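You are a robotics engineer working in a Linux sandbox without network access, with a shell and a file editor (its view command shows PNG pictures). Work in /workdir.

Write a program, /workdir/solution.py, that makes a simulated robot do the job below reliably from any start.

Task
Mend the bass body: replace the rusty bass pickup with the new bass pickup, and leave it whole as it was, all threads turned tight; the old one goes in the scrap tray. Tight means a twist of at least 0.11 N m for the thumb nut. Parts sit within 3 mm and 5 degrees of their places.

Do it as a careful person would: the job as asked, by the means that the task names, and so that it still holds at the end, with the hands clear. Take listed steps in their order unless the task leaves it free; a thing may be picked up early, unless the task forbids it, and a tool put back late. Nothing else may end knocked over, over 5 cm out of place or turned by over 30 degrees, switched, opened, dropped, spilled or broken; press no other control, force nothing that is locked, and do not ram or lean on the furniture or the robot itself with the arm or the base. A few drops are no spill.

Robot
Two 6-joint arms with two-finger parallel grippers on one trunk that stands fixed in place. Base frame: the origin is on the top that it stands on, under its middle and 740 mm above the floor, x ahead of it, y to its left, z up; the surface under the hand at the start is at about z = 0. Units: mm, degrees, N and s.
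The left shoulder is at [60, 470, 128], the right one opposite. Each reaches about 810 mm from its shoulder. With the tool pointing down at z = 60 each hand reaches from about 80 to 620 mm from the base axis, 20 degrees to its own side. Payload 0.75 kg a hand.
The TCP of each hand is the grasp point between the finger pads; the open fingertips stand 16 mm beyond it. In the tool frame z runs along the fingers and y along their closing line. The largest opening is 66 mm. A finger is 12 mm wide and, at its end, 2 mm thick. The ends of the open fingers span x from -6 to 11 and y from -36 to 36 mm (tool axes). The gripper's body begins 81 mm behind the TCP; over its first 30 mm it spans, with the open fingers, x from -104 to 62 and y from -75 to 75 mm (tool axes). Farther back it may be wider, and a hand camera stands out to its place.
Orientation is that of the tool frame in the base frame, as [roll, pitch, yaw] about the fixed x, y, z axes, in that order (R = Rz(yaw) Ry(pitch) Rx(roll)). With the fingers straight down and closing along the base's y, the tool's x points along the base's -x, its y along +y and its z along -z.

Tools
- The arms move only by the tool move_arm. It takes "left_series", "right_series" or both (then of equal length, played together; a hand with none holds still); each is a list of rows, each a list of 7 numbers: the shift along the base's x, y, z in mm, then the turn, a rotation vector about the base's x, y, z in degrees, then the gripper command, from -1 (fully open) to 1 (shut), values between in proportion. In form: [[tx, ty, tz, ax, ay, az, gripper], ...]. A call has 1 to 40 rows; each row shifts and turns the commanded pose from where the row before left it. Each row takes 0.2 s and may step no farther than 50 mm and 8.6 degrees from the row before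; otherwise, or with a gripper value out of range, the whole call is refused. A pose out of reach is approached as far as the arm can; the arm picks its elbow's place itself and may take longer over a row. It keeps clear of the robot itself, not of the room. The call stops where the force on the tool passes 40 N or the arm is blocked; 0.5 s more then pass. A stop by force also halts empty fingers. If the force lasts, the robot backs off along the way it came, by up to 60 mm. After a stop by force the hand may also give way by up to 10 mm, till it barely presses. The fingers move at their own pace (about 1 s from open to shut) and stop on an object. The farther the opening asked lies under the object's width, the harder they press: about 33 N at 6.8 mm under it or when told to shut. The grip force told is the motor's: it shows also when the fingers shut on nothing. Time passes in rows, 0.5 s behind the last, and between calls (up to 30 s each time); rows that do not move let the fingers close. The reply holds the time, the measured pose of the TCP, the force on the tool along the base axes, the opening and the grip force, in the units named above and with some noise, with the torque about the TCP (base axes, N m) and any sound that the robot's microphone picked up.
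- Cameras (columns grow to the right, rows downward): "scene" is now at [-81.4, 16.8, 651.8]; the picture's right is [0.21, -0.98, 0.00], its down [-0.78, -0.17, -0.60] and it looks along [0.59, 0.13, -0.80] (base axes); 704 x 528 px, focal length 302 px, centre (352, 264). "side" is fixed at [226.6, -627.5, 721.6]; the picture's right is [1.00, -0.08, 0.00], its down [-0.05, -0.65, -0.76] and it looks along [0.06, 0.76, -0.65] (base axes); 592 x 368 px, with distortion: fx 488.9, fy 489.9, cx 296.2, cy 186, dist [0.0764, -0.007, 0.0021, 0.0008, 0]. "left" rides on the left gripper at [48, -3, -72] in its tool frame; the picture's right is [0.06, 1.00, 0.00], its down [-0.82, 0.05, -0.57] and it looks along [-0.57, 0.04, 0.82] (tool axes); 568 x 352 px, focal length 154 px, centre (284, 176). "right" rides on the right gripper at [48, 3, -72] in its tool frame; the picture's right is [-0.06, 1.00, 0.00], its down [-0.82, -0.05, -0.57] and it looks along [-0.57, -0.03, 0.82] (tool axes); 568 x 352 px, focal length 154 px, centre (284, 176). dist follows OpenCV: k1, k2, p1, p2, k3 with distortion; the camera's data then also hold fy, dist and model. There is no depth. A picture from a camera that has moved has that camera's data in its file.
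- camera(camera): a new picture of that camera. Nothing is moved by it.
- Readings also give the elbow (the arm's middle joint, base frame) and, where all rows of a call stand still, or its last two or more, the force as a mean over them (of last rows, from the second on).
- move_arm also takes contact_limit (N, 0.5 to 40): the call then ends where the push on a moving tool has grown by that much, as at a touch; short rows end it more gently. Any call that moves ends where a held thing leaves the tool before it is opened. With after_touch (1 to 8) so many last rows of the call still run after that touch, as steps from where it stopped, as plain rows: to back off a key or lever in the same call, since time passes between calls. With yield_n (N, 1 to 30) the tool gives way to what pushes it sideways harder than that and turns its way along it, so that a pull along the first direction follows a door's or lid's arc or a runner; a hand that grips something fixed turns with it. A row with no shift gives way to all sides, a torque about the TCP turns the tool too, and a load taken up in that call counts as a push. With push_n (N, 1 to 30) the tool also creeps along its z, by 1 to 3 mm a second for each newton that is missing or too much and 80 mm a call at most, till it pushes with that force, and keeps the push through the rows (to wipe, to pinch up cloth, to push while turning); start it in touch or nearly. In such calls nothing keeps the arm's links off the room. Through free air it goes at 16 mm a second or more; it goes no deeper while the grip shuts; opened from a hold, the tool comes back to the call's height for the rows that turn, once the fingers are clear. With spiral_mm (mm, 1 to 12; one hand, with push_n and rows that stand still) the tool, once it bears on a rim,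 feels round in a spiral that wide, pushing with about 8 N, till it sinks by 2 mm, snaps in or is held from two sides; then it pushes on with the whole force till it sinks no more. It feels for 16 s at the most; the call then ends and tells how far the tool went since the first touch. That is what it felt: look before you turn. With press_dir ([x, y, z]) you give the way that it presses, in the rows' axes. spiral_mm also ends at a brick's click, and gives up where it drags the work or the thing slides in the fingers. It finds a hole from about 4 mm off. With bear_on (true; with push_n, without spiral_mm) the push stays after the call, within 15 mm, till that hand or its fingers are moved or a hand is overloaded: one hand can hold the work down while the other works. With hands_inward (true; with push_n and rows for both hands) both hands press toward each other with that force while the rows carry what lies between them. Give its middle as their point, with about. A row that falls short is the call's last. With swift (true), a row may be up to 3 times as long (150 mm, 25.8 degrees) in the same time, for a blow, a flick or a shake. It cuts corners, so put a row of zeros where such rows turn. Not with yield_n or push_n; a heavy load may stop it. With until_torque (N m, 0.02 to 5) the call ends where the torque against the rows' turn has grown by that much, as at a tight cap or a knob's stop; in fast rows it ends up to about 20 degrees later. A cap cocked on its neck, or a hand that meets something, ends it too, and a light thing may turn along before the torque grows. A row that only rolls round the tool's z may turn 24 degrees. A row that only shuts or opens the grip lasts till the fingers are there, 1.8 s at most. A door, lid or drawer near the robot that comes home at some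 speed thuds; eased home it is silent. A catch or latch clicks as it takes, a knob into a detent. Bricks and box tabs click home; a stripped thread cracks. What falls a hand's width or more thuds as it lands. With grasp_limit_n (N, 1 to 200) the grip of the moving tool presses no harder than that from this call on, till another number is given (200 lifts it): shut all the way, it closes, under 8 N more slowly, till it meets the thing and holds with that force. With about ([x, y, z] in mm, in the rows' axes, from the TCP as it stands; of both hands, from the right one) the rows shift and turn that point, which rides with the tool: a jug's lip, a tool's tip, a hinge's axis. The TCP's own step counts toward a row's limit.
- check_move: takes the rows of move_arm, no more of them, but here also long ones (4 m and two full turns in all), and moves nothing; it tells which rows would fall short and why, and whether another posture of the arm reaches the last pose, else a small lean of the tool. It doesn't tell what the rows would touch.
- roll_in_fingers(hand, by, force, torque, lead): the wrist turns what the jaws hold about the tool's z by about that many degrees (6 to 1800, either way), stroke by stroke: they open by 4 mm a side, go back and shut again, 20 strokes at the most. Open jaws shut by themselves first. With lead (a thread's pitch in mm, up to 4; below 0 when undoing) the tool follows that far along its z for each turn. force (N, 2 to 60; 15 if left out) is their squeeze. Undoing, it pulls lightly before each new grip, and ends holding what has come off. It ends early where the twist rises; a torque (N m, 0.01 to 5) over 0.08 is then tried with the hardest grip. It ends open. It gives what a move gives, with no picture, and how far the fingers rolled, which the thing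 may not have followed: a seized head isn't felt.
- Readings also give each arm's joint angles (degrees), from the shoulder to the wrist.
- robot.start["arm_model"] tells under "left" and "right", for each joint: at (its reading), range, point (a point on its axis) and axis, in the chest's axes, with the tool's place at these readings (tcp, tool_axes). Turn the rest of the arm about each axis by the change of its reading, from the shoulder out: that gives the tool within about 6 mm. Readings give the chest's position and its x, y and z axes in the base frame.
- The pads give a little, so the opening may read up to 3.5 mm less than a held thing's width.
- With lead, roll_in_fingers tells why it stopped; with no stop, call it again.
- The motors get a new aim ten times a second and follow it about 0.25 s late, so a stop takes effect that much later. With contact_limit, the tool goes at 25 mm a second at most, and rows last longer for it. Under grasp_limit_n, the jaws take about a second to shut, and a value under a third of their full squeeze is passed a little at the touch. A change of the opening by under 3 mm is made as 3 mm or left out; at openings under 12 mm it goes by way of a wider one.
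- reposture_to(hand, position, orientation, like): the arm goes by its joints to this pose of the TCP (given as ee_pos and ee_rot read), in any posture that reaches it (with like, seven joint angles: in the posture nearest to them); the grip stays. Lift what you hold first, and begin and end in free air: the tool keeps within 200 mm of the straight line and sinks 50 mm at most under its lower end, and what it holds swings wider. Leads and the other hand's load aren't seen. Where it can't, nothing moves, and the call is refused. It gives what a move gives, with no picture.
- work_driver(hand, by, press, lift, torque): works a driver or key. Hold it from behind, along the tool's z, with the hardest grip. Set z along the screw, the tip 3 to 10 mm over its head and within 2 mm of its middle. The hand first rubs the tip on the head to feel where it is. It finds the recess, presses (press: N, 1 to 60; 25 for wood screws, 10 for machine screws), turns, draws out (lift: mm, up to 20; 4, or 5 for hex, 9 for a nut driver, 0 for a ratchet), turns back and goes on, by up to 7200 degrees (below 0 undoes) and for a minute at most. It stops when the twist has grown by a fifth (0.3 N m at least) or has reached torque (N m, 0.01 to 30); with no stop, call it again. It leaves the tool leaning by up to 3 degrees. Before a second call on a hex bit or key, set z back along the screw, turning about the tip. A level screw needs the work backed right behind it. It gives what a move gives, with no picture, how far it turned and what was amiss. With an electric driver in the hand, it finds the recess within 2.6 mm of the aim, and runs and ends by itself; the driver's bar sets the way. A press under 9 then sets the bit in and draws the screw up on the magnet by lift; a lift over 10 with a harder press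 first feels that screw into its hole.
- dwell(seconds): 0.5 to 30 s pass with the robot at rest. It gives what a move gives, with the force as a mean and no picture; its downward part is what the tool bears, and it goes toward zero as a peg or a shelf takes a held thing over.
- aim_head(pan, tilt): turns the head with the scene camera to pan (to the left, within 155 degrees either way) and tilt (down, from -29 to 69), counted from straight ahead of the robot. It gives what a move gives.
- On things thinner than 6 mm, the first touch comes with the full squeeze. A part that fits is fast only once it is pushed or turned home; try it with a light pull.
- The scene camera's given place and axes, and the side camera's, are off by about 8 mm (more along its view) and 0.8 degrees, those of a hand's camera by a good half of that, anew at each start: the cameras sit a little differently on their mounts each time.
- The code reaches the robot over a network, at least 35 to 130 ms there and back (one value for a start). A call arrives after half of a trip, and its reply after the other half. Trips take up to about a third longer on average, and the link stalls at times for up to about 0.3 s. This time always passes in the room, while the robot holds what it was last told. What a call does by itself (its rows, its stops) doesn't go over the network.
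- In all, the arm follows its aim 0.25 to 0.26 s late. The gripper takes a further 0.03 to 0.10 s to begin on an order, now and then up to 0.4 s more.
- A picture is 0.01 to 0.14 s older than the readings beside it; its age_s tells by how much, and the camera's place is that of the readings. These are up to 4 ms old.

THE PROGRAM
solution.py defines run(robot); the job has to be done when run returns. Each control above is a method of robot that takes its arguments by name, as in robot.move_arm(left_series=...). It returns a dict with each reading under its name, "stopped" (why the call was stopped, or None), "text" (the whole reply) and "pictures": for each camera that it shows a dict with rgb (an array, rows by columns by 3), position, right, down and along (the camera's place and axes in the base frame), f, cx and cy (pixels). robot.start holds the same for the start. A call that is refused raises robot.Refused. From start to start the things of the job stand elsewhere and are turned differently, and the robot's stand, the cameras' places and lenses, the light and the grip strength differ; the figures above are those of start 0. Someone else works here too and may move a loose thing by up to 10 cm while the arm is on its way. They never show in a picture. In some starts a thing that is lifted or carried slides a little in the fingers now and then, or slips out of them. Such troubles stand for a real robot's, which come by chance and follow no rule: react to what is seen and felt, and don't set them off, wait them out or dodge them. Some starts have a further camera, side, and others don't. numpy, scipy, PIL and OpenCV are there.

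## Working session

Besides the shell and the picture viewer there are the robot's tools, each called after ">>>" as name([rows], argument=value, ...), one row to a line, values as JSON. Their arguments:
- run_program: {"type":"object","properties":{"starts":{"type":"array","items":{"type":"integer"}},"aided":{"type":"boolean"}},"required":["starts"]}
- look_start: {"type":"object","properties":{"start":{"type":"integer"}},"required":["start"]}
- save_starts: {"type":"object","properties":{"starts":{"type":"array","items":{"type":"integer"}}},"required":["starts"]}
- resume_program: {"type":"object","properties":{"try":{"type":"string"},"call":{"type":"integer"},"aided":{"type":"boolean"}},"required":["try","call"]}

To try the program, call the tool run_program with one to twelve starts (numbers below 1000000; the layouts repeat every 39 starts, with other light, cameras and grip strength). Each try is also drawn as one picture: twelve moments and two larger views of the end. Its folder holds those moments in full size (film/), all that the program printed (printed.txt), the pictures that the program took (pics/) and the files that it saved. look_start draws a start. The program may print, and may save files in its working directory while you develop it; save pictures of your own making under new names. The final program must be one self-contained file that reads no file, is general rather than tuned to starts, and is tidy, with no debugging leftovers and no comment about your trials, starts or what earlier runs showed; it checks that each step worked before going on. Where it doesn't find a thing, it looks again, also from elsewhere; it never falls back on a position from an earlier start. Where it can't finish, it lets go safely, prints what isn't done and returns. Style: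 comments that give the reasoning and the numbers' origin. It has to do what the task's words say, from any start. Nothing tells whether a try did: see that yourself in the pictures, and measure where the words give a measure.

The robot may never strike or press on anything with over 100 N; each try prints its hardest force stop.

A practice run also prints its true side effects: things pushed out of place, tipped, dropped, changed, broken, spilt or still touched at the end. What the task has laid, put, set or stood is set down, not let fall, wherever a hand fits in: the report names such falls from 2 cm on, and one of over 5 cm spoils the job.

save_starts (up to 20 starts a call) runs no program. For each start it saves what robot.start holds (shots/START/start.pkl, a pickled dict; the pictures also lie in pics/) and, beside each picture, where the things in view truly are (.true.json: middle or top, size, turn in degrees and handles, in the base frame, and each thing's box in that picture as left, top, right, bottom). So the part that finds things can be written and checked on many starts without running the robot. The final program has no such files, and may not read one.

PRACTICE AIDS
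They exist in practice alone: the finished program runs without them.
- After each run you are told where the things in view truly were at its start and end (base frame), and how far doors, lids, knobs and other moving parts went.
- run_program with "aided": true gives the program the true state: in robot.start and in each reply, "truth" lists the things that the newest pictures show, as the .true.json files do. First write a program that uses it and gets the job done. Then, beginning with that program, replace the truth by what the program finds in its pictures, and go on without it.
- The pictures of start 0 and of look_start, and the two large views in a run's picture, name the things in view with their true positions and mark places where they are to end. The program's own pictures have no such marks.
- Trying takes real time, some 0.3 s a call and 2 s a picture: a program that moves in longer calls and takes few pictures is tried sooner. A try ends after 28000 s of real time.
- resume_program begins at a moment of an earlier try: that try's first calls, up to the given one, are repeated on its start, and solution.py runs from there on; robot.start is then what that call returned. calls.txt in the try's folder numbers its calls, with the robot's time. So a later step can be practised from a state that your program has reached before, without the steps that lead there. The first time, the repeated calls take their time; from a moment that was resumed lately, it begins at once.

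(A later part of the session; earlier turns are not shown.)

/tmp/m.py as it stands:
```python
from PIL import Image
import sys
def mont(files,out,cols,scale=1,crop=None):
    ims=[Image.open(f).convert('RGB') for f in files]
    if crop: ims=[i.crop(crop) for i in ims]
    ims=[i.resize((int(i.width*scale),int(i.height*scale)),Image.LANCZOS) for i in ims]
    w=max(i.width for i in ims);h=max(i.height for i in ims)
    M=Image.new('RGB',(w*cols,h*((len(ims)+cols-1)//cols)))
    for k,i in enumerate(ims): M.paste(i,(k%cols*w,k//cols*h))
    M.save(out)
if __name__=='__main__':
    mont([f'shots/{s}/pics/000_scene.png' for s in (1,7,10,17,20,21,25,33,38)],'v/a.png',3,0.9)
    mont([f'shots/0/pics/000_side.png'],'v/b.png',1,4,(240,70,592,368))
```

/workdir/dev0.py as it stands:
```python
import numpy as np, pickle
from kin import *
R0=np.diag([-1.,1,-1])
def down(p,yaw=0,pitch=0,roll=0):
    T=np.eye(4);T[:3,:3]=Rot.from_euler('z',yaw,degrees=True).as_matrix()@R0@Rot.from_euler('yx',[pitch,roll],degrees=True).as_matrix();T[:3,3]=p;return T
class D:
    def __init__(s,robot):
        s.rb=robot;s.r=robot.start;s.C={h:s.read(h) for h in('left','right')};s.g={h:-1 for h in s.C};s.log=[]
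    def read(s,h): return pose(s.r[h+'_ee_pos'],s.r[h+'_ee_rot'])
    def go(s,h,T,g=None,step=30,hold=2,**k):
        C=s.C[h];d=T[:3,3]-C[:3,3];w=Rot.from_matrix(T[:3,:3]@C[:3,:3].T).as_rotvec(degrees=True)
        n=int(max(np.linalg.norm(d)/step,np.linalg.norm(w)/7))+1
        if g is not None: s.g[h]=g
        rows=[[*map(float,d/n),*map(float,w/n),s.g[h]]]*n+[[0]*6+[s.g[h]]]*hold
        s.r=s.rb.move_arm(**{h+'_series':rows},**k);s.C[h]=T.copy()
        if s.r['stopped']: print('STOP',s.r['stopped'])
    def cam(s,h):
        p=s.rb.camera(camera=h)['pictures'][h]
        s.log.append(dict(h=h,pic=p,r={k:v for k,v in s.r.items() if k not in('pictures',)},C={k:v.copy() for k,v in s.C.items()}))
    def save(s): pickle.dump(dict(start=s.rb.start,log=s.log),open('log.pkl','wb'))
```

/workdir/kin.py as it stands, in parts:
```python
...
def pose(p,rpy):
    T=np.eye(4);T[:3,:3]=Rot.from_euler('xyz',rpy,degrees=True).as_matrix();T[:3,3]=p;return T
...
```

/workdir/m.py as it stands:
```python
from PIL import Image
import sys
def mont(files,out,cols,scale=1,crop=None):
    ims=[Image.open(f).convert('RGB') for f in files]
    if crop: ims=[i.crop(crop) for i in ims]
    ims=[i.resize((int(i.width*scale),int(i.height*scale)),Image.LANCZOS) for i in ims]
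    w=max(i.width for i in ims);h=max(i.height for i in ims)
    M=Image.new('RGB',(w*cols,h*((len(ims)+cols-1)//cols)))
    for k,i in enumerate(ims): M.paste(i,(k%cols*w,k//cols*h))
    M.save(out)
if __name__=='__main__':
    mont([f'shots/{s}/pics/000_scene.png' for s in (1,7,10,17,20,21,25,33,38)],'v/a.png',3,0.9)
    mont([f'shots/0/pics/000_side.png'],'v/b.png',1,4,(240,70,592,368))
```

>>> run_program(starts=[0,1,2])

```text
start 0: the program ran to its end; ended at 116 s after 92 calls; force stops 0; side effects: none; picture: runs/004_start0/film.png
truly, at the start (base frame, mm): bass pickguard middle [326.0, -40.0, 49.0], turned -90.0 degrees; bass pickup middle [335.0, -70.0, 42.0], turned -90.0 degrees; bass pickup middle [438.0, 366.0, 14.0], turned -31.0 degrees; thumb nut middle [403.0, 51.0, 48.0], turned -90.0 degrees; thumb nut middle [263.0, -107.0, 48.0], turned -90.0 degrees; volume knob middle [253.0, 43.0, 53.0], turned -90.0 degrees; rusty bass pickup middle [335.0, 10.0, 42.0], turned -90.0 degrees; scrap tray top [145.0, 277.0, 4.0], turned 159.0 degrees; bass body middle [336.0, -22.0, 27.0], turned -90.0 degrees; scrap tray middle [145.0, 277.0, 12.0], turned 159.0 degrees; bushing nut middle [275.0, -275.0, 20.0], turned -90.0 degrees; bushing nut middle [225.0, -275.0, 20.0], turned -90.0 degrees; string retainer middle [321.0, -275.0, 14.0], turned -180.0 degrees; parts board middle [295.0, -305.0, 10.0], turned -90.0 degrees; string nut middle [365.0, -305.0, 18.0], turned 0.0 degrees; bushing nut middle [275.0, -330.0, 20.0], turned -90.0 degrees
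truly, at the end (base frame, mm): bass pickguard middle [326.0, -40.0, 49.0], turned -90.0 degrees; bass pickup middle [335.0, -70.0, 42.0], turned -90.0 degrees; bass pickup middle [438.0, 366.0, 14.0], turned -31.0 degrees; thumb nut middle [403.0, 51.0, 48.0], turned -90.0 degrees; thumb nut middle [263.0, -107.0, 48.0], turned -90.0 degrees; volume knob middle [253.0, 43.0, 53.0], turned -90.0 degrees; rusty bass pickup middle [335.0, 10.0, 42.0], turned -90.0 degrees; scrap tray top [145.0, 277.0, 4.0], turned 159.0 degrees; bushing nut middle [225.0, -330.0, 20.0], turned -90.0 degrees; bushing nut middle [275.0, -330.0, 20.0], turned -90.0 degrees; bushing nut middle [225.0, -275.0, 20.0], turned -90.0 degrees; bushing nut middle [275.0, -275.0, 20.0], turned -90.0 degrees; truss rod cover middle [321.0, -328.0, 17.0], turned -90.0 degrees; parts board middle [295.0, -305.0, 10.0], turned -90.0 degrees; string retainer middle [321.0, -275.0, 14.0], turned -180.0 degrees; string nut middle [365.0, -305.0, 18.0], turned 0.0 degrees
left hand would fall short: row 1 (row 1: joint 5 at its end (1 is at the shoulder); short by 216.0 mm and 0.0 degrees; no clear posture reaches the last pose from here)

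start 1: the program ran to its end; ended at 119 s after 92 calls; force stops 0; side effects: none; picture: runs/004_start1/film.png
truly, at the start (base frame, mm): bass pickguard middle [326.0, -40.0, 49.0], turned -90.0 degrees; bass pickup middle [335.0, -70.0, 42.0], turned -90.0 degrees; bass pickup middle [257.0, 386.0, 14.0], turned 162.0 degrees; thumb nut middle [403.0, 51.0, 48.0], turned -90.0 degrees; thumb nut middle [263.0, -107.0, 48.0], turned -90.0 degrees; volume knob middle [253.0, 43.0, 53.0], turned -90.0 degrees; rusty bass pickup middle [335.0, 10.0, 42.0], turned -90.0 degrees; scrap tray top [488.0, 313.0, 4.0], turned -117.0 degrees; bass body middle [336.0, -23.0, 27.0], turned -90.0 degrees; scrap tray middle [488.0, 313.0, 12.0], turned -117.0 degrees; bushing nut middle [275.0, -275.0, 20.0], turned -90.0 degrees; string retainer middle [321.0, -275.0, 14.0], turned 180.0 degrees; bushing nut middle [225.0, -275.0, 20.0], turned -90.0 degrees; bass body leaflet middle [607.0, 2.0, 139.0], turned -89.0 degrees; parts board middle [295.0, -305.0, 10.0], turned -90.0 degrees; string nut middle [365.0, -305.0, 18.0], turned 0.0 degrees
truly, at the end (base frame, mm): bass pickguard middle [326.0, -40.0, 49.0], turned -90.0 degrees; bass pickup middle [335.0, -70.0, 42.0], turned -90.0 degrees; bass pickup middle [257.0, 386.0, 14.0], turned 162.0 degrees; thumb nut middle [403.0, 51.0, 48.0], turned -90.0 degrees; thumb nut middle [263.0, -107.0, 48.0], turned -90.0 degrees; volume knob middle [253.0, 43.0, 53.0], turned -90.0 degrees; rusty bass pickup middle [335.0, 10.0, 42.0], turned -90.0 degrees; scrap tray top [488.0, 313.0, 4.0], turned -117.0 degrees; bushing nut middle [225.0, -330.0, 20.0], turned -90.0 degrees; bushing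 nut middle [275.0, -330.0, 20.0], turned -90.0 degrees; bushing nut middle [225.0, -275.0, 20.0], turned -90.0 degrees; bushing nut middle [275.0, -275.0, 20.0], turned -90.0 degrees; truss rod cover middle [321.0, -329.0, 17.0], turned -90.0 degrees; parts board middle [295.0, -305.0, 10.0], turned -90.0 degrees; string retainer middle [321.0, -275.0, 14.0], turned 180.0 degrees; string nut middle [365.0, -305.0, 18.0], turned 0.0 degrees
left hand would fall short: row 1 (row 1: the arm is stretched; short by 186.0 mm and 0.0 degrees; no clear posture reaches the last pose from here)

start 2: the program ran to its end; ended at 119 s after 92 calls; force stops 0; side effects: none; picture: runs/004_start2/film.png
truly, at the start (base frame, mm): bass pickguard middle [326.0, -40.0, 49.0], turned -90.0 degrees; bass pickup middle [335.0, -70.0, 42.0], turned -90.0 degrees; bass pickup middle [293.0, 237.0, 14.0], turned 143.0 degrees; thumb nut middle [403.0, 51.0, 48.0], turned -90.0 degrees; thumb nut middle [263.0, -107.0, 48.0], turned -90.0 degrees; volume knob middle [253.0, 43.0, 53.0], turned -90.0 degrees; rusty bass pickup middle [335.0, 10.0, 42.0], turned -90.0 degrees; scrap tray top [131.0, 279.0, 4.0], turned 8.0 degrees; bass body middle [336.0, -22.0, 27.0], turned -90.0 degrees; bushing nut middle [275.0, -275.0, 20.0], turned -90.0 degrees; string retainer middle [321.0, -275.0, 14.0], turned -180.0 degrees; bushing nut middle [225.0, -275.0, 20.0], turned -90.0 degrees; scrap tray middle [131.0, 279.0, 12.0], turned 8.0 degrees; parts board middle [295.0, -305.0, 10.0], turned -90.0 degrees; string nut middle [365.0, -305.0, 18.0], turned 0.0 degrees; bushing nut middle [275.0, -330.0, 20.0], turned -90.0 degrees
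truly, at the end (base frame, mm): bass pickguard middle [326.0, -40.0, 49.0], turned -90.0 degrees; bass pickup middle [335.0, -70.0, 42.0], turned -90.0 degrees; bass pickup middle [293.0, 237.0, 14.0], turned 143.0 degrees; thumb nut middle [403.0, 51.0, 48.0], turned -90.0 degrees; thumb nut middle [263.0, -107.0, 48.0], turned -90.0 degrees; volume knob middle [253.0, 43.0, 53.0], turned -90.0 degrees; rusty bass pickup middle [335.0, 10.0, 42.0], turned -90.0 degrees; scrap tray top [131.0, 279.0, 4.0], turned 8.0 degrees; bushing nut middle [225.0, -330.0, 20.0], turned -90.0 degrees; bushing nut middle [275.0, -330.0, 20.0], turned -90.0 degrees; bushing nut middle [225.0, -275.0, 20.0], turned -90.0 degrees; bushing nut middle [275.0, -275.0, 20.0], turned -90.0 degrees; truss rod cover middle [321.0, -328.0, 17.0], turned -90.0 degrees; parts board middle [295.0, -305.0, 10.0], turned -90.0 degrees; string retainer middle [321.0, -275.0, 14.0], turned -180.0 degrees; string nut middle [365.0, -305.0, 18.0], turned 0.0 degrees
left hand would fall short: row 1 (row 1: joint 5 at its end (1 is at the shoulder); short by 219.0 mm and 0.0 degrees; no clear posture reaches the last pose from here)
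```

```bash
cd /workdir; ls runs
```

```text
003_start0
004_start0
004_start1
004_start2
```

```bash
cd /workdir; python3 -c "
from m import *
import glob
f=sorted(glob.glob('runs/004_start0/pics/*_left.png'))[1:]
print(len(f))
mont(f[:1]+f[2:3]+f[4:17],'v/a.png',3,1.1)"
```

```text
20
```

View /workdir/v/a.png

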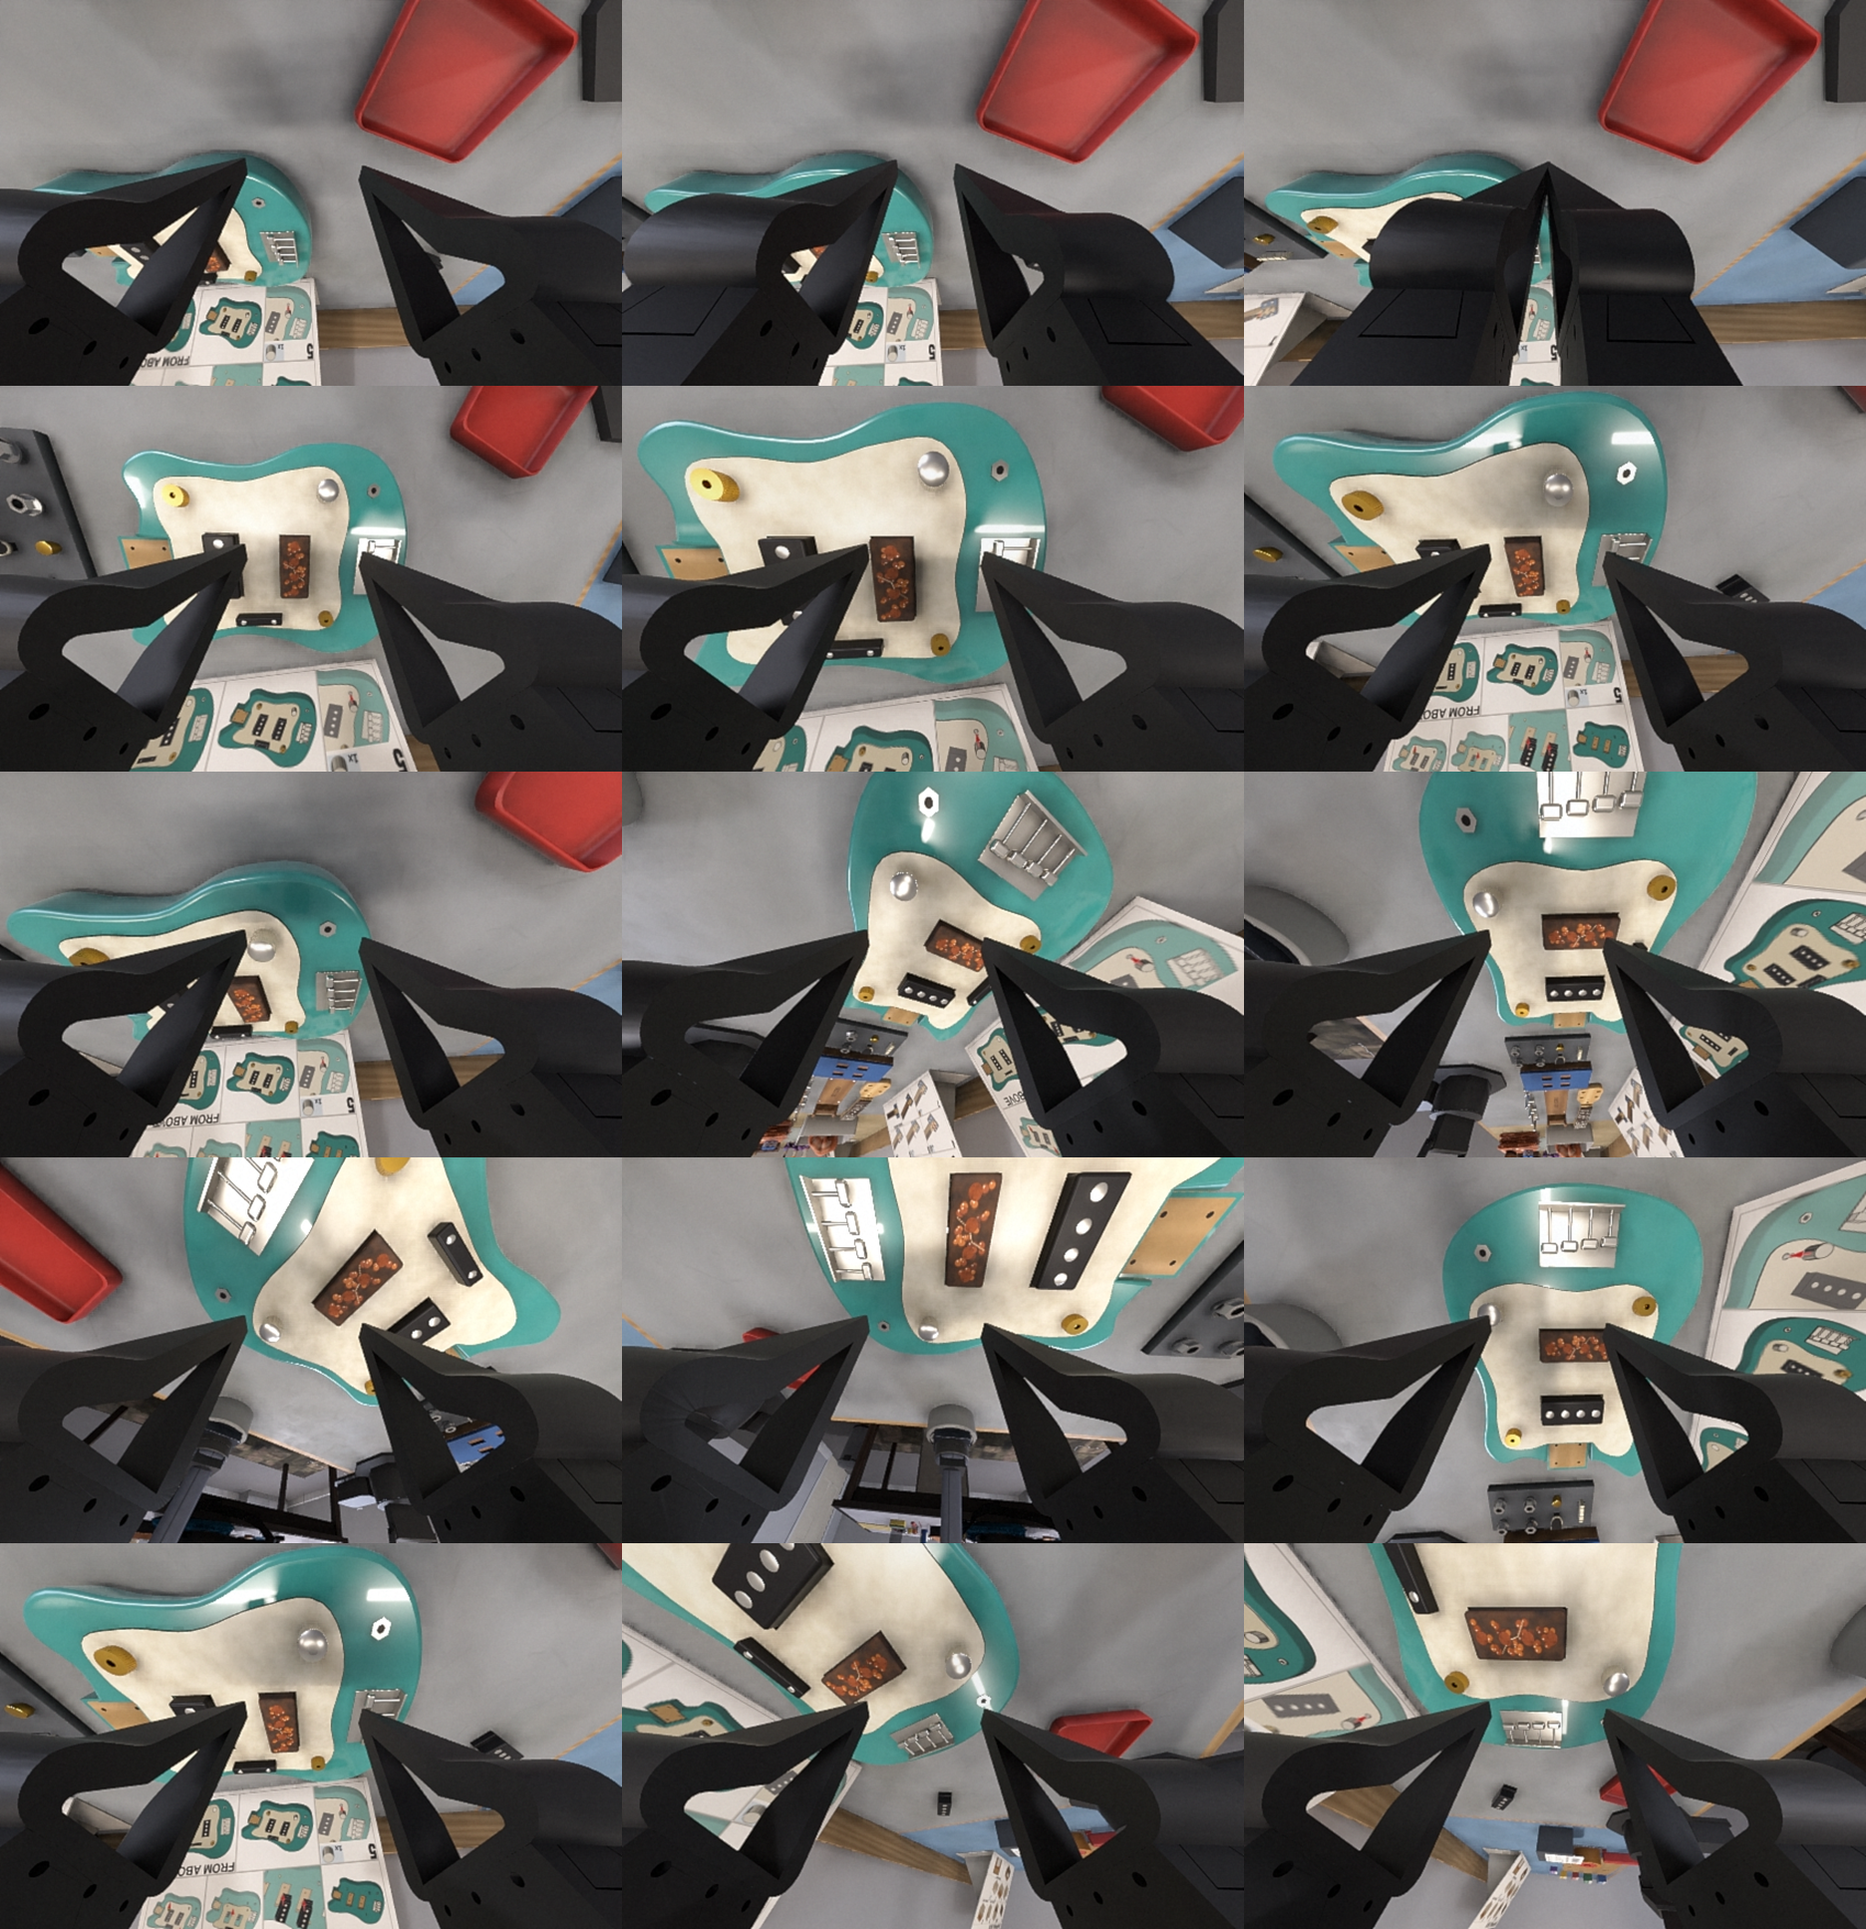

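```bash
cd /workdir && cat > /tmp/c.py <<'E'
import pickle,numpy as np,cv2
L=pickle.load(open('runs/004_start0/log.pkl','rb'))['log']
print([e['r'][e['h']+'_finger_gap'] for e in L if e['h'] in('left','right')])
A=np.array([e['pic']['rgb'] for e in L if e['h']=='left'][5:]).astype(float)
m=(A.mean(0)/255)**.55*255
s=3
im=cv2.resize(m[120:].astype(np.uint8),None,fx=s,fy=s,interpolation=cv2.INTER_CUBIC)
s2=10
z=cv2.resize(m[135:185,195:365].astype(np.uint8),None,fx=s2,fy=s2,interpolation=cv2.INTER_CUBIC)
out=np.zeros((im.shape[0]+z.shape[0],im.shape[1],3),np.uint8);out[:im.shape[0]]=im;out[im.shape[0]:,:z.shape[1]]=z
cv2.imwrite('v/a.png',out[...,::-1])
E
python3 /tmp/c.py
```

```text
[66.0, 49.9, 33.1, 19.9, 0.0, 66.0, 66.0, 66.0, 66.0, 66.0, 66.0, 66.0, 66.0, 66.0, 66.0, 66.0, 66.0, 66.0, 66.0, 66.0, 66.0, 49.9, 33.1, 19.9, 0.0, 66.0, 66.0, 66.0, 66.0, 66.0, 66.0, 66.0, 66.0, 66.0, 66.0, 66.0, 66.0, 66.0, 66.0, 66.0]
```

View /workdir/v/a.png

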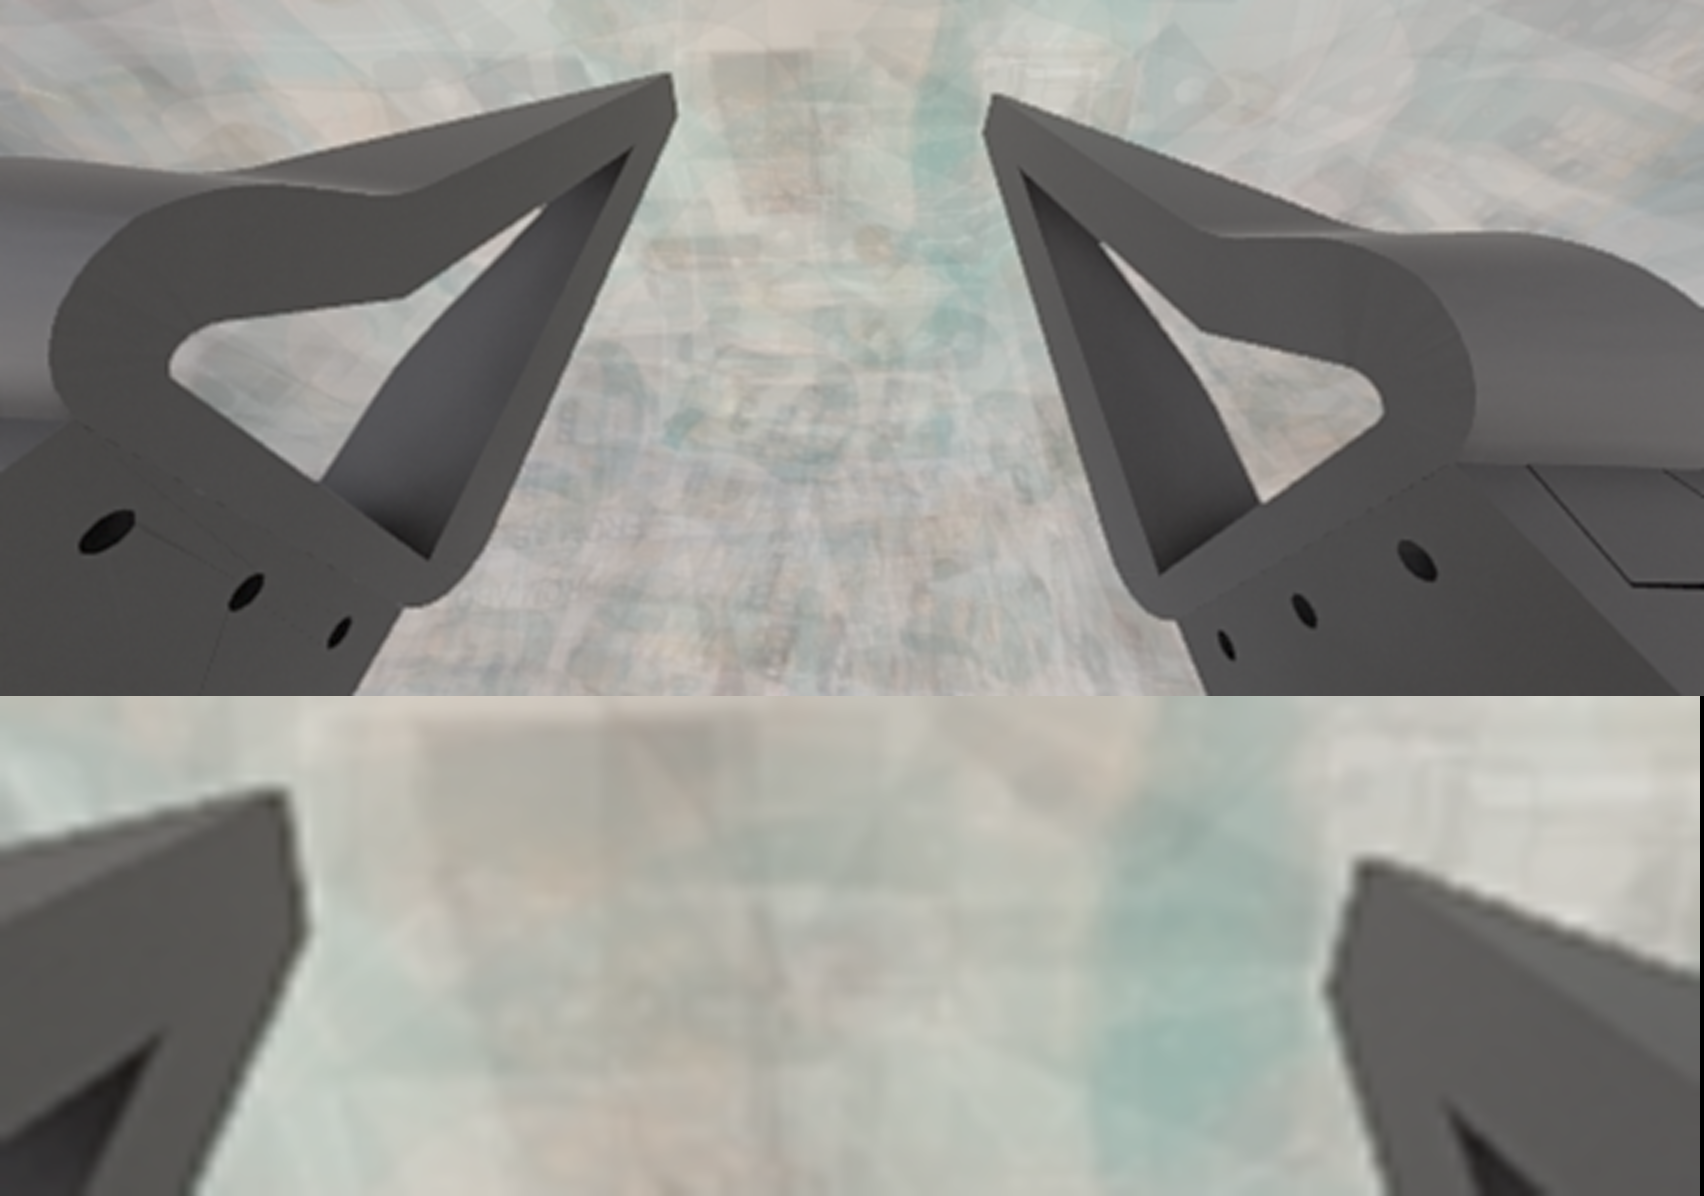

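```bash
cd /workdir && cat > vis0.py <<'E'
import numpy as np, cv2
from scipy.spatial.transform import Rotation as Rot
from kin import pose
def twist(x):
    T=np.eye(4);T[:3,:3]=cv2.Rodrigues(np.radians(np.asarray(x[3:6],float)))[0];T[:3,3]=x[:3];return T
def untwist(T): return np.r_[T[:3,3],Rot.from_matrix(T[:3,:3]).as_rotvec(degrees=True)]
inv=np.linalg.inv
def app(T,P): return np.asarray(P)@T[:3,:3].T+T[:3,3]
def camT(p):
    T=np.eye(4);T[:3,:3]=Rot.from_matrix(np.array([p['right'],p['down'],p['along']]).T).as_matrix();T[:3,3]=p['position'];return T
def proj(p,Pc): return Pc[...,:2]/np.maximum(Pc[...,2:],1e-3)*p['f']+[p['cx']-.5,p['cy']-.5]
def ray(p,uv):
    uv=np.asarray(uv,float);return np.concatenate([(uv-[p['cx']-.5,p['cy']-.5])/p['f'],np.ones(uv.shape[:-1]+(1,))],-1)
def search(img,uv,n,w,R):
    s=np.arange(-R-1.5,R+1.51,.5);t=n[:,::-1]*[1,-1]
    prof=0
    for k in(-1,0,1):
        g=(uv[:,None]+k*t[:,None]+s[None,:,None]*n[:,None]).astype(np.float32)
        prof=prof+cv2.remap(img,g[...,0],g[...,1],cv2.INTER_CUBIC,borderMode=cv2.BORDER_REPLICATE)/3
    d=(prof[:,4:]+prof[:,3:-1]-prof[:,1:-3]-prof[:,:-4])/2;s=s[2:-2]
    G=np.where((np.abs(w).sum(1)>0)[:,None],np.einsum('nsc,nc->ns',d,w),np.sqrt((d**2).mean(2)))
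    pk=(G[:,1:-1]>=G[:,:-2])&(G[:,1:-1]>G[:,2:])
    S=np.where(pk,np.sqrt(np.maximum(G[:,1:-1],0)),0)*np.exp(-.5*(s[1:-1]/R)**2)
    i=S.argmax(1);r=np.arange(len(uv));a,b,c=G[r,i],G[r,i+1],G[r,i+2]
    ok=S[r,i]>0
    off=s[i+1]+np.where(ok,.25*(a-c)/np.minimum(a-2*b+c,-1e-6),0)
    return off,np.where(ok,b,0)
def draw(rgb,pts,sc=3,cols=None):
    im=cv2.resize(rgb,None,fx=sc,fy=sc,interpolation=cv2.INTER_CUBIC)
    cols=cols or [(255,0,0),(0,255,0),(0,0,255),(255,0,255),(255,255,0)]
    for P,c in zip(pts,cols):
        for u in P:
            if np.abs(u).max()<2000: cv2.circle(im,tuple(np.round(((u+.5)*sc-.5)*16).astype(int)),16,c,-1,cv2.LINE_AA,4)
    return im
def tile(ims,cols,out):
    h=max(i.shape[0] for i in ims);w=max(i.shape[1] for i in ims);M=np.zeros((h*((len(ims)+cols-1)//cols),w*cols,3),np.uint8)
    for k,i in enumerate(ims): M[k//cols*h:k//cols*h+i.shape[0],k%cols*w:k%cols*w+i.shape[1]]=i
    cv2.imwrite(out,M[...,::-1])
E
cat > fing.py <<'E'
from vis0 import *
import pickle
from scipy.optimize import least_squares
from scipy.sparse import lil_matrix
np.set_printoptions(precision=2,suppress=True,linewidth=200)
def mount(p,r,h): return inv(pose(r[h+'_ee_pos'],r[h+'_ee_rot']))@camT(p)
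cams=[];views=[]
for s in range(39):
    st=pickle.load(open(f'shots/{s}/start.pkl','rb'))
    for h in('left','right'):
        cams.append(mount(st['pictures'][h],st,h));views.append((len(cams)-1,st['pictures'][h],66.))
        if s<3:
            L=[e for e in pickle.load(open(f'runs/004_start{s}/log.pkl','rb'))['log'] if e['h']==h]
            for e in L[:4]+L[8:9]: views.append((len(cams)-1,e['pic'],e['r'][h+'_finger_gap']))
for k in(0,1): u=np.array([untwist(c) for c in cams[k::2]]);print(u.mean(0),u.std(0))
z=lambda a,b:(a/3-.5,b/3+119.5)
pairs=[((223.2,143.8),(330.2,150.7)),((225.4,158.4),(327.1,163.9)),(z(480,555),z(1118,572)),(z(250,168),z(1330,222)),(z(405,296),z(1202,331)),(z(215,322),z(1350,367)),(z(172,378),z(1380,420)),(z(430,558),z(1160,573)),(z(633,145),z(1020,168))]
p=views[0][1]
def tri(a,b,M):
    f=lambda X:np.r_[proj(p,app(inv(M),[X[0],-33-X[1],X[2]]))-a,proj(p,app(inv(M),[X[0],33+X[1],X[2]]))-b]
    o=least_squares(f,[0,0,0]);return o.x,o.fun
A,B=tri(*pairs[0],cams[0])[0],tri(*pairs[1],cams[0])[0]
# free triangulation with y at the inner face
def tri2(a,b):
    f=lambda X:np.r_[proj(p,app(inv(cams[0]),[X[0],-33+X[1],X[2]]))-a,proj(p,app(inv(cams[0]),[X[0],33+X[1],X[2]]))-b]
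    o=least_squares(f,[0,0,0]);return o.x,o.fun
for a,b in pairs: print(*tri2(a,b))
pickle.dump((cams,views,pairs),open('/tmp/fing.pkl','wb'))
E
python3 fing.py
```

```text
[ 47.61  -2.93 -71.   -28.08 -26.44  83.61] [0.32 0.36 0.15 0.05 0.05 0.07]
[ 47.49   2.91 -72.31 -26.87 -28.54  90.19] [0.38 0.34 0.46 0.06 0.06 0.07]
[ 7.36 -3.96 16.9 ] [-0.03  0.48  0.03 -0.49]
[-2.17 -3.92 16.35] [-0.    0.09  0.01 -0.1 ]
[-13.47  -3.68 -55.18] [-0.02  0.85  0.02 -0.9 ]
[ 30.02  -4.05 -48.68] [-0.03  0.57  0.03 -0.62]
[ 15.75  -3.77 -46.44] [-0.03  0.81  0.03 -0.86]
[ 23.74  -3.86 -54.75] [-0.03  0.81  0.03 -0.88]
[ 22.72  -3.83 -57.43] [-0.02  0.73  0.02 -0.8 ]
[ -5.93  -3.7  -57.26] [-0.    0.27  0.01 -0.29]
[ 3.99 -3.86 -5.22] [-0.03  0.61  0.03 -0.63]
```

```bash
cd /workdir && cat > fing2.py <<'E'
from vis0 import *
import pickle,itertools
from scipy.optimize import least_squares
from scipy.sparse import lil_matrix
np.set_printoptions(precision=2,suppress=True,linewidth=200)
cams,views,pairs=pickle.load(open('/tmp/fing.pkl','rb'))
A=[7.36,0,16.9];B=[-2.17,0,16.35];C=[-13.47,0,-55.18];D=[30,0,-48.7];W1=[15.75,0,-46.44];W2=[23.74,0,-54.75];W3=[22.72,0,-57.43];W4=[-5.93,0,-57.26];W0=[3.99,0,-5.22]
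li=lambda a,b,t:np.array(a)*(1-t)+np.array(b)*t
segs=np.array([[li(D,A,.03),li(D,A,.93)],[li(A,B,.15),li(A,B,.85)],[li(B,C,.04),li(B,C,.96)],[li(W0,W1,.68),li(W0,W1,.98)],[li(W1,W2,.08),li(W1,W2,.92)],[li(W3,W4,.04),li(W3,W4,.36)]])
NS=[16,6,16,6,6,6]
def pts(segs,gap):
    P=[];T=[]
    for sg in(1,-1):
        for (a,b),n in zip(segs,NS):
            p=np.linspace(a,b,n)+[0,gap/2,0];t=np.tile((b-a)/np.linalg.norm(b-a),(n,1))
            P.append(p*[1,sg,1]);T.append(t*[1,sg,1]*sg)
    return np.vstack(P),np.vstack(T)
def uvn(p,M,P,T):
    Mi=inv(M);u=proj(p,app(Mi,P));t=proj(p,app(Mi,P+.05*T))-u;t/=np.linalg.norm(t,axis=1)[:,None]
    return u,t[:,::-1]*[-1,1]
X=np.zeros((len(cams),6));done=set()
for ci,p,g in views:
    if ci in done: continue
    done.add(ci);P,T=pts(segs,g);gr=np.minimum(p['rgb'].max(2),90).astype(np.float32)
    x=np.zeros(3)
    for step,n,bl,o in((2.5,4,3,7),(1,2,1.5,3),(.4,2,1,2)):
        G=cv2.GaussianBlur(gr,(0,0),bl);best=[]
        for d in itertools.product(range(-n,n+1),repeat=3):
            y=x+step*np.array(d);u,nn=uvn(p,twist(np.r_[y,0,0,0])@cams[ci],P,T)
            f=lambda q:G[np.clip(q[:,1].round().astype(int),0,351),np.clip(q[:,0].round().astype(int),0,567)]
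            best.append(((f(u+o*nn)-f(u-o*nn)).mean(),tuple(y)))
        sc,x=max(best);x=np.array(x)
    X[ci,:3]=x
def M(ci,x):
    m=cams[ci].copy();m[:3,:3]=twist(x)[:3,:3]@m[:3,:3];m[:3,3]=[48,-3 if ci%2==0 else 3,-72]+x[:3];return m
for ci in range(len(cams)): X[ci,:3]+=cams[ci][:3,3]-M(ci,np.zeros(6))[:3,3]
s0=segs.copy();bias=0
for R in(5,3,2):
    ms=[]
    for ci,p,g in views:
        P,T=pts(segs,g);u,n=uvn(p,M(ci,X[ci]),P,T);off,st=search(p['rgb'].astype(np.float32),u,n,np.full((len(u),3),1/3),R)
        ms.append((u+off[:,None]*n,n,np.clip(st/40,0,1)*(st>10)))
    def res(v):
        sg=v[:36].reshape(6,2,3);x=v[37:].reshape(-1,6);o=[];PP={}
        for (ci,p,g),(m,n,w) in zip(views,ms):
            if g not in PP: PP[g]=pts(sg,g)[0]
            o.append(w*(((proj(p,app(inv(M(ci,x[ci])),PP[g]))-m)*n).sum(1)+v[36])/.3)
        d=s0[:,1]-s0[:,0];d/=np.linalg.norm(d,axis=1)[:,None]
        return np.concatenate(o+[(x/[3,3,3,.4,.4,.4]).ravel()*.5,((sg-s0)*d[:,None]).sum(2).ravel()*.1])
    N=2*sum(NS);S=lil_matrix((N*len(views)+X.size+12,37+X.size),dtype=int);S[:N*len(views),:37]=1;S[-12:,:36]=1
    for k,(ci,p,g) in enumerate(views): S[k*N:k*N+N,37+6*ci:43+6*ci]=1
    for k in range(X.size): S[N*len(views)+k,37+k]=1
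    from scipy.optimize._numdiff import approx_derivative
    v=np.r_[segs.ravel(),bias,X.ravel()]
    for it in range(5):
        r=res(v);Jm=approx_derivative(res,v,method='2-point',sparsity=S,abs_step=1e-4).tocsr()
        w=1/(1+(r/(R))**2);w[N*len(views):]=1
        H=(Jm.T@Jm.multiply(w[:,None])).toarray();v=v-np.linalg.solve(H+1e-3*np.eye(len(v)),Jm.T@(w*r))
    segs=v[:36].reshape(6,2,3);bias=v[36];X=v[37:].reshape(-1,6);print(R,np.median(np.abs(res(v)[:N*len(views)]))*.3,bias)
print(segs.reshape(6,6));print(X.mean(0),X.std(0),np.abs(X).max(0));print(X[:6]);print(X[0::2].mean(0),X[1::2].mean(0))
pickle.dump((segs,[M(i,x) for i,x in enumerate(X)]),open('/tmp/fing2.pkl','wb'))
E
time python3 fing2.py; python3 - <<'E'
import sys;sys.path.insert(0,'/workdir')
from vis0 import *
import pickle
np.set_printoptions(precision=2,suppress=True,linewidth=200)
for e in pickle.load(open('/workdir/runs/004_start0/log.pkl','rb'))['log'][:14]:
    print(untwist(inv(pose(e['r']['left_ee_pos'],e['r']['left_ee_rot']))@camT(e['pic'])))
E
```

```text
5 0.12145299511898694 0.07593447495998967
3 0.09095069137739348 0.0336804801315472
2 0.035063654777525044 -0.4278520688893935
[[ 18.59  26.06 -34.24   3.28  -7.16  42.31]
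 [ -2.09   2.92  23.6  -14.43   2.41  23.84]
 [-23.35   6.07 -46.84 -37.5   10.01 -85.4 ]
 [  8.28   4.92 -30.8   17.03  10.31 -76.87]
 [ 35.63   8.29 -68.29  25.75   8.03 -58.66]
 [ 21.6    7.5  -55.42   8.89   7.37 -55.45]]
[ 0.11  0.21  0.5  -0.    0.02  0.02] [3.72 2.86 5.02 0.29 0.3  0.25] [ 9.26  7.18 11.55  0.74  0.92  0.63]
[[ 0.98  3.89 -0.22 -0.05  0.35 -0.33]
 [-2.13  0.67  4.73 -0.14 -0.33  0.35]
 [ 4.59  2.36 -6.49 -0.58  0.21  0.19]
 [-3.23 -3.32  8.32  0.2  -0.07  0.22]
 [ 0.42  0.44  6.28 -0.14 -0.36 -0.11]
 [-0.48 -1.34  0.44 -0.05 -0.35  0.25]]
[ 0.45  0.   -0.27 -0.05 -0.01 -0.05] [-0.23  0.43  1.27  0.05  0.04  0.1 ]
[ 48.33  -2.99 -70.84 -28.13 -26.43  83.58]
[ 48.23  -2.96 -70.94 -28.07 -26.45  83.57]
[ 47.94  -2.68 -71.24 -28.05 -26.45  83.69]
[ 47.74  -2.26 -71.15 -28.   -26.46  83.68]
[ 47.76  -2.46 -71.06 -28.07 -26.49  83.69]
[ 47.55  -2.89 -70.75 -28.07 -26.39  83.66]
[ 47.65  -3.22 -70.63 -28.11 -26.41  83.69]
[ 47.98  -2.63 -70.85 -28.07 -26.46  83.66]
[ 47.81  -3.05 -71.32 -28.05 -26.44  83.68]
[ 47.76  -3.22 -71.14 -28.01 -26.46  83.64]
[ 47.61  -3.28 -70.81 -28.09 -26.46  83.58]
[ 47.46  -2.92 -71.22 -28.08 -26.44  83.69]
[ 47.06  -3.03 -70.85 -28.05 -26.45  83.6 ]
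[ 47.42  -3.04 -71.37 -28.   -26.45  83.64]
real	0m14.099s
user	0m14.016s
sys	0m0.154s
```

```bash
cd /workdir && cat > /tmp/c.py <<'E'
import sys;sys.path.insert(0,'/workdir')
from vis0 import *
import pickle
ims=[]
for s,h in((0,'left'),(0,'right'),(1,'left'),(1,'right')):
    L=[e for e in pickle.load(open(f'runs/004_start{s}/log.pkl','rb'))['log'] if e['h']==h]
    for e in L[:5]:
        ims.append(cv2.resize(((e['pic']['rgb'][125:225,210:350]/255)**.6*255).astype(np.uint8),None,fx=2.7,fy=2.7,interpolation=cv2.INTER_CUBIC))
    if s==0 and h=='left':
        for row in(155,200,250,290):
          o=[]
          for e in L[:4]:
            g=e['pic']['rgb'].max(2).astype(float)
            sl=.06
            prof=np.array([g[int(round(row+sl*(u-276))),u] for u in range(568)])
            b=np.where(prof>60)[0]
            lim=(row-100)*.55*e['r'][h+'_finger_gap']/66+25
            b=b[np.abs(b-272)<lim]
            o.append((b.min(),b.max(),b.max()-b.min()+1))
          print(row,np.array(o).tolist())
tile(ims,5,'v/a.png')
E
python3 /tmp/c.py
```

```text
155 [[225, 327, 103], [239, 316, 78], [253, 303, 51], [262, 293, 32]]
200 [[209, 339, 131], [224, 325, 102], [239, 310, 72], [251, 298, 48]]
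250 [[187, 354, 168], [205, 337, 133], [224, 319, 96], [238, 305, 68]]
290 [[170, 367, 198], [190, 347, 158], [212, 326, 115], [229, 310, 82]]
```

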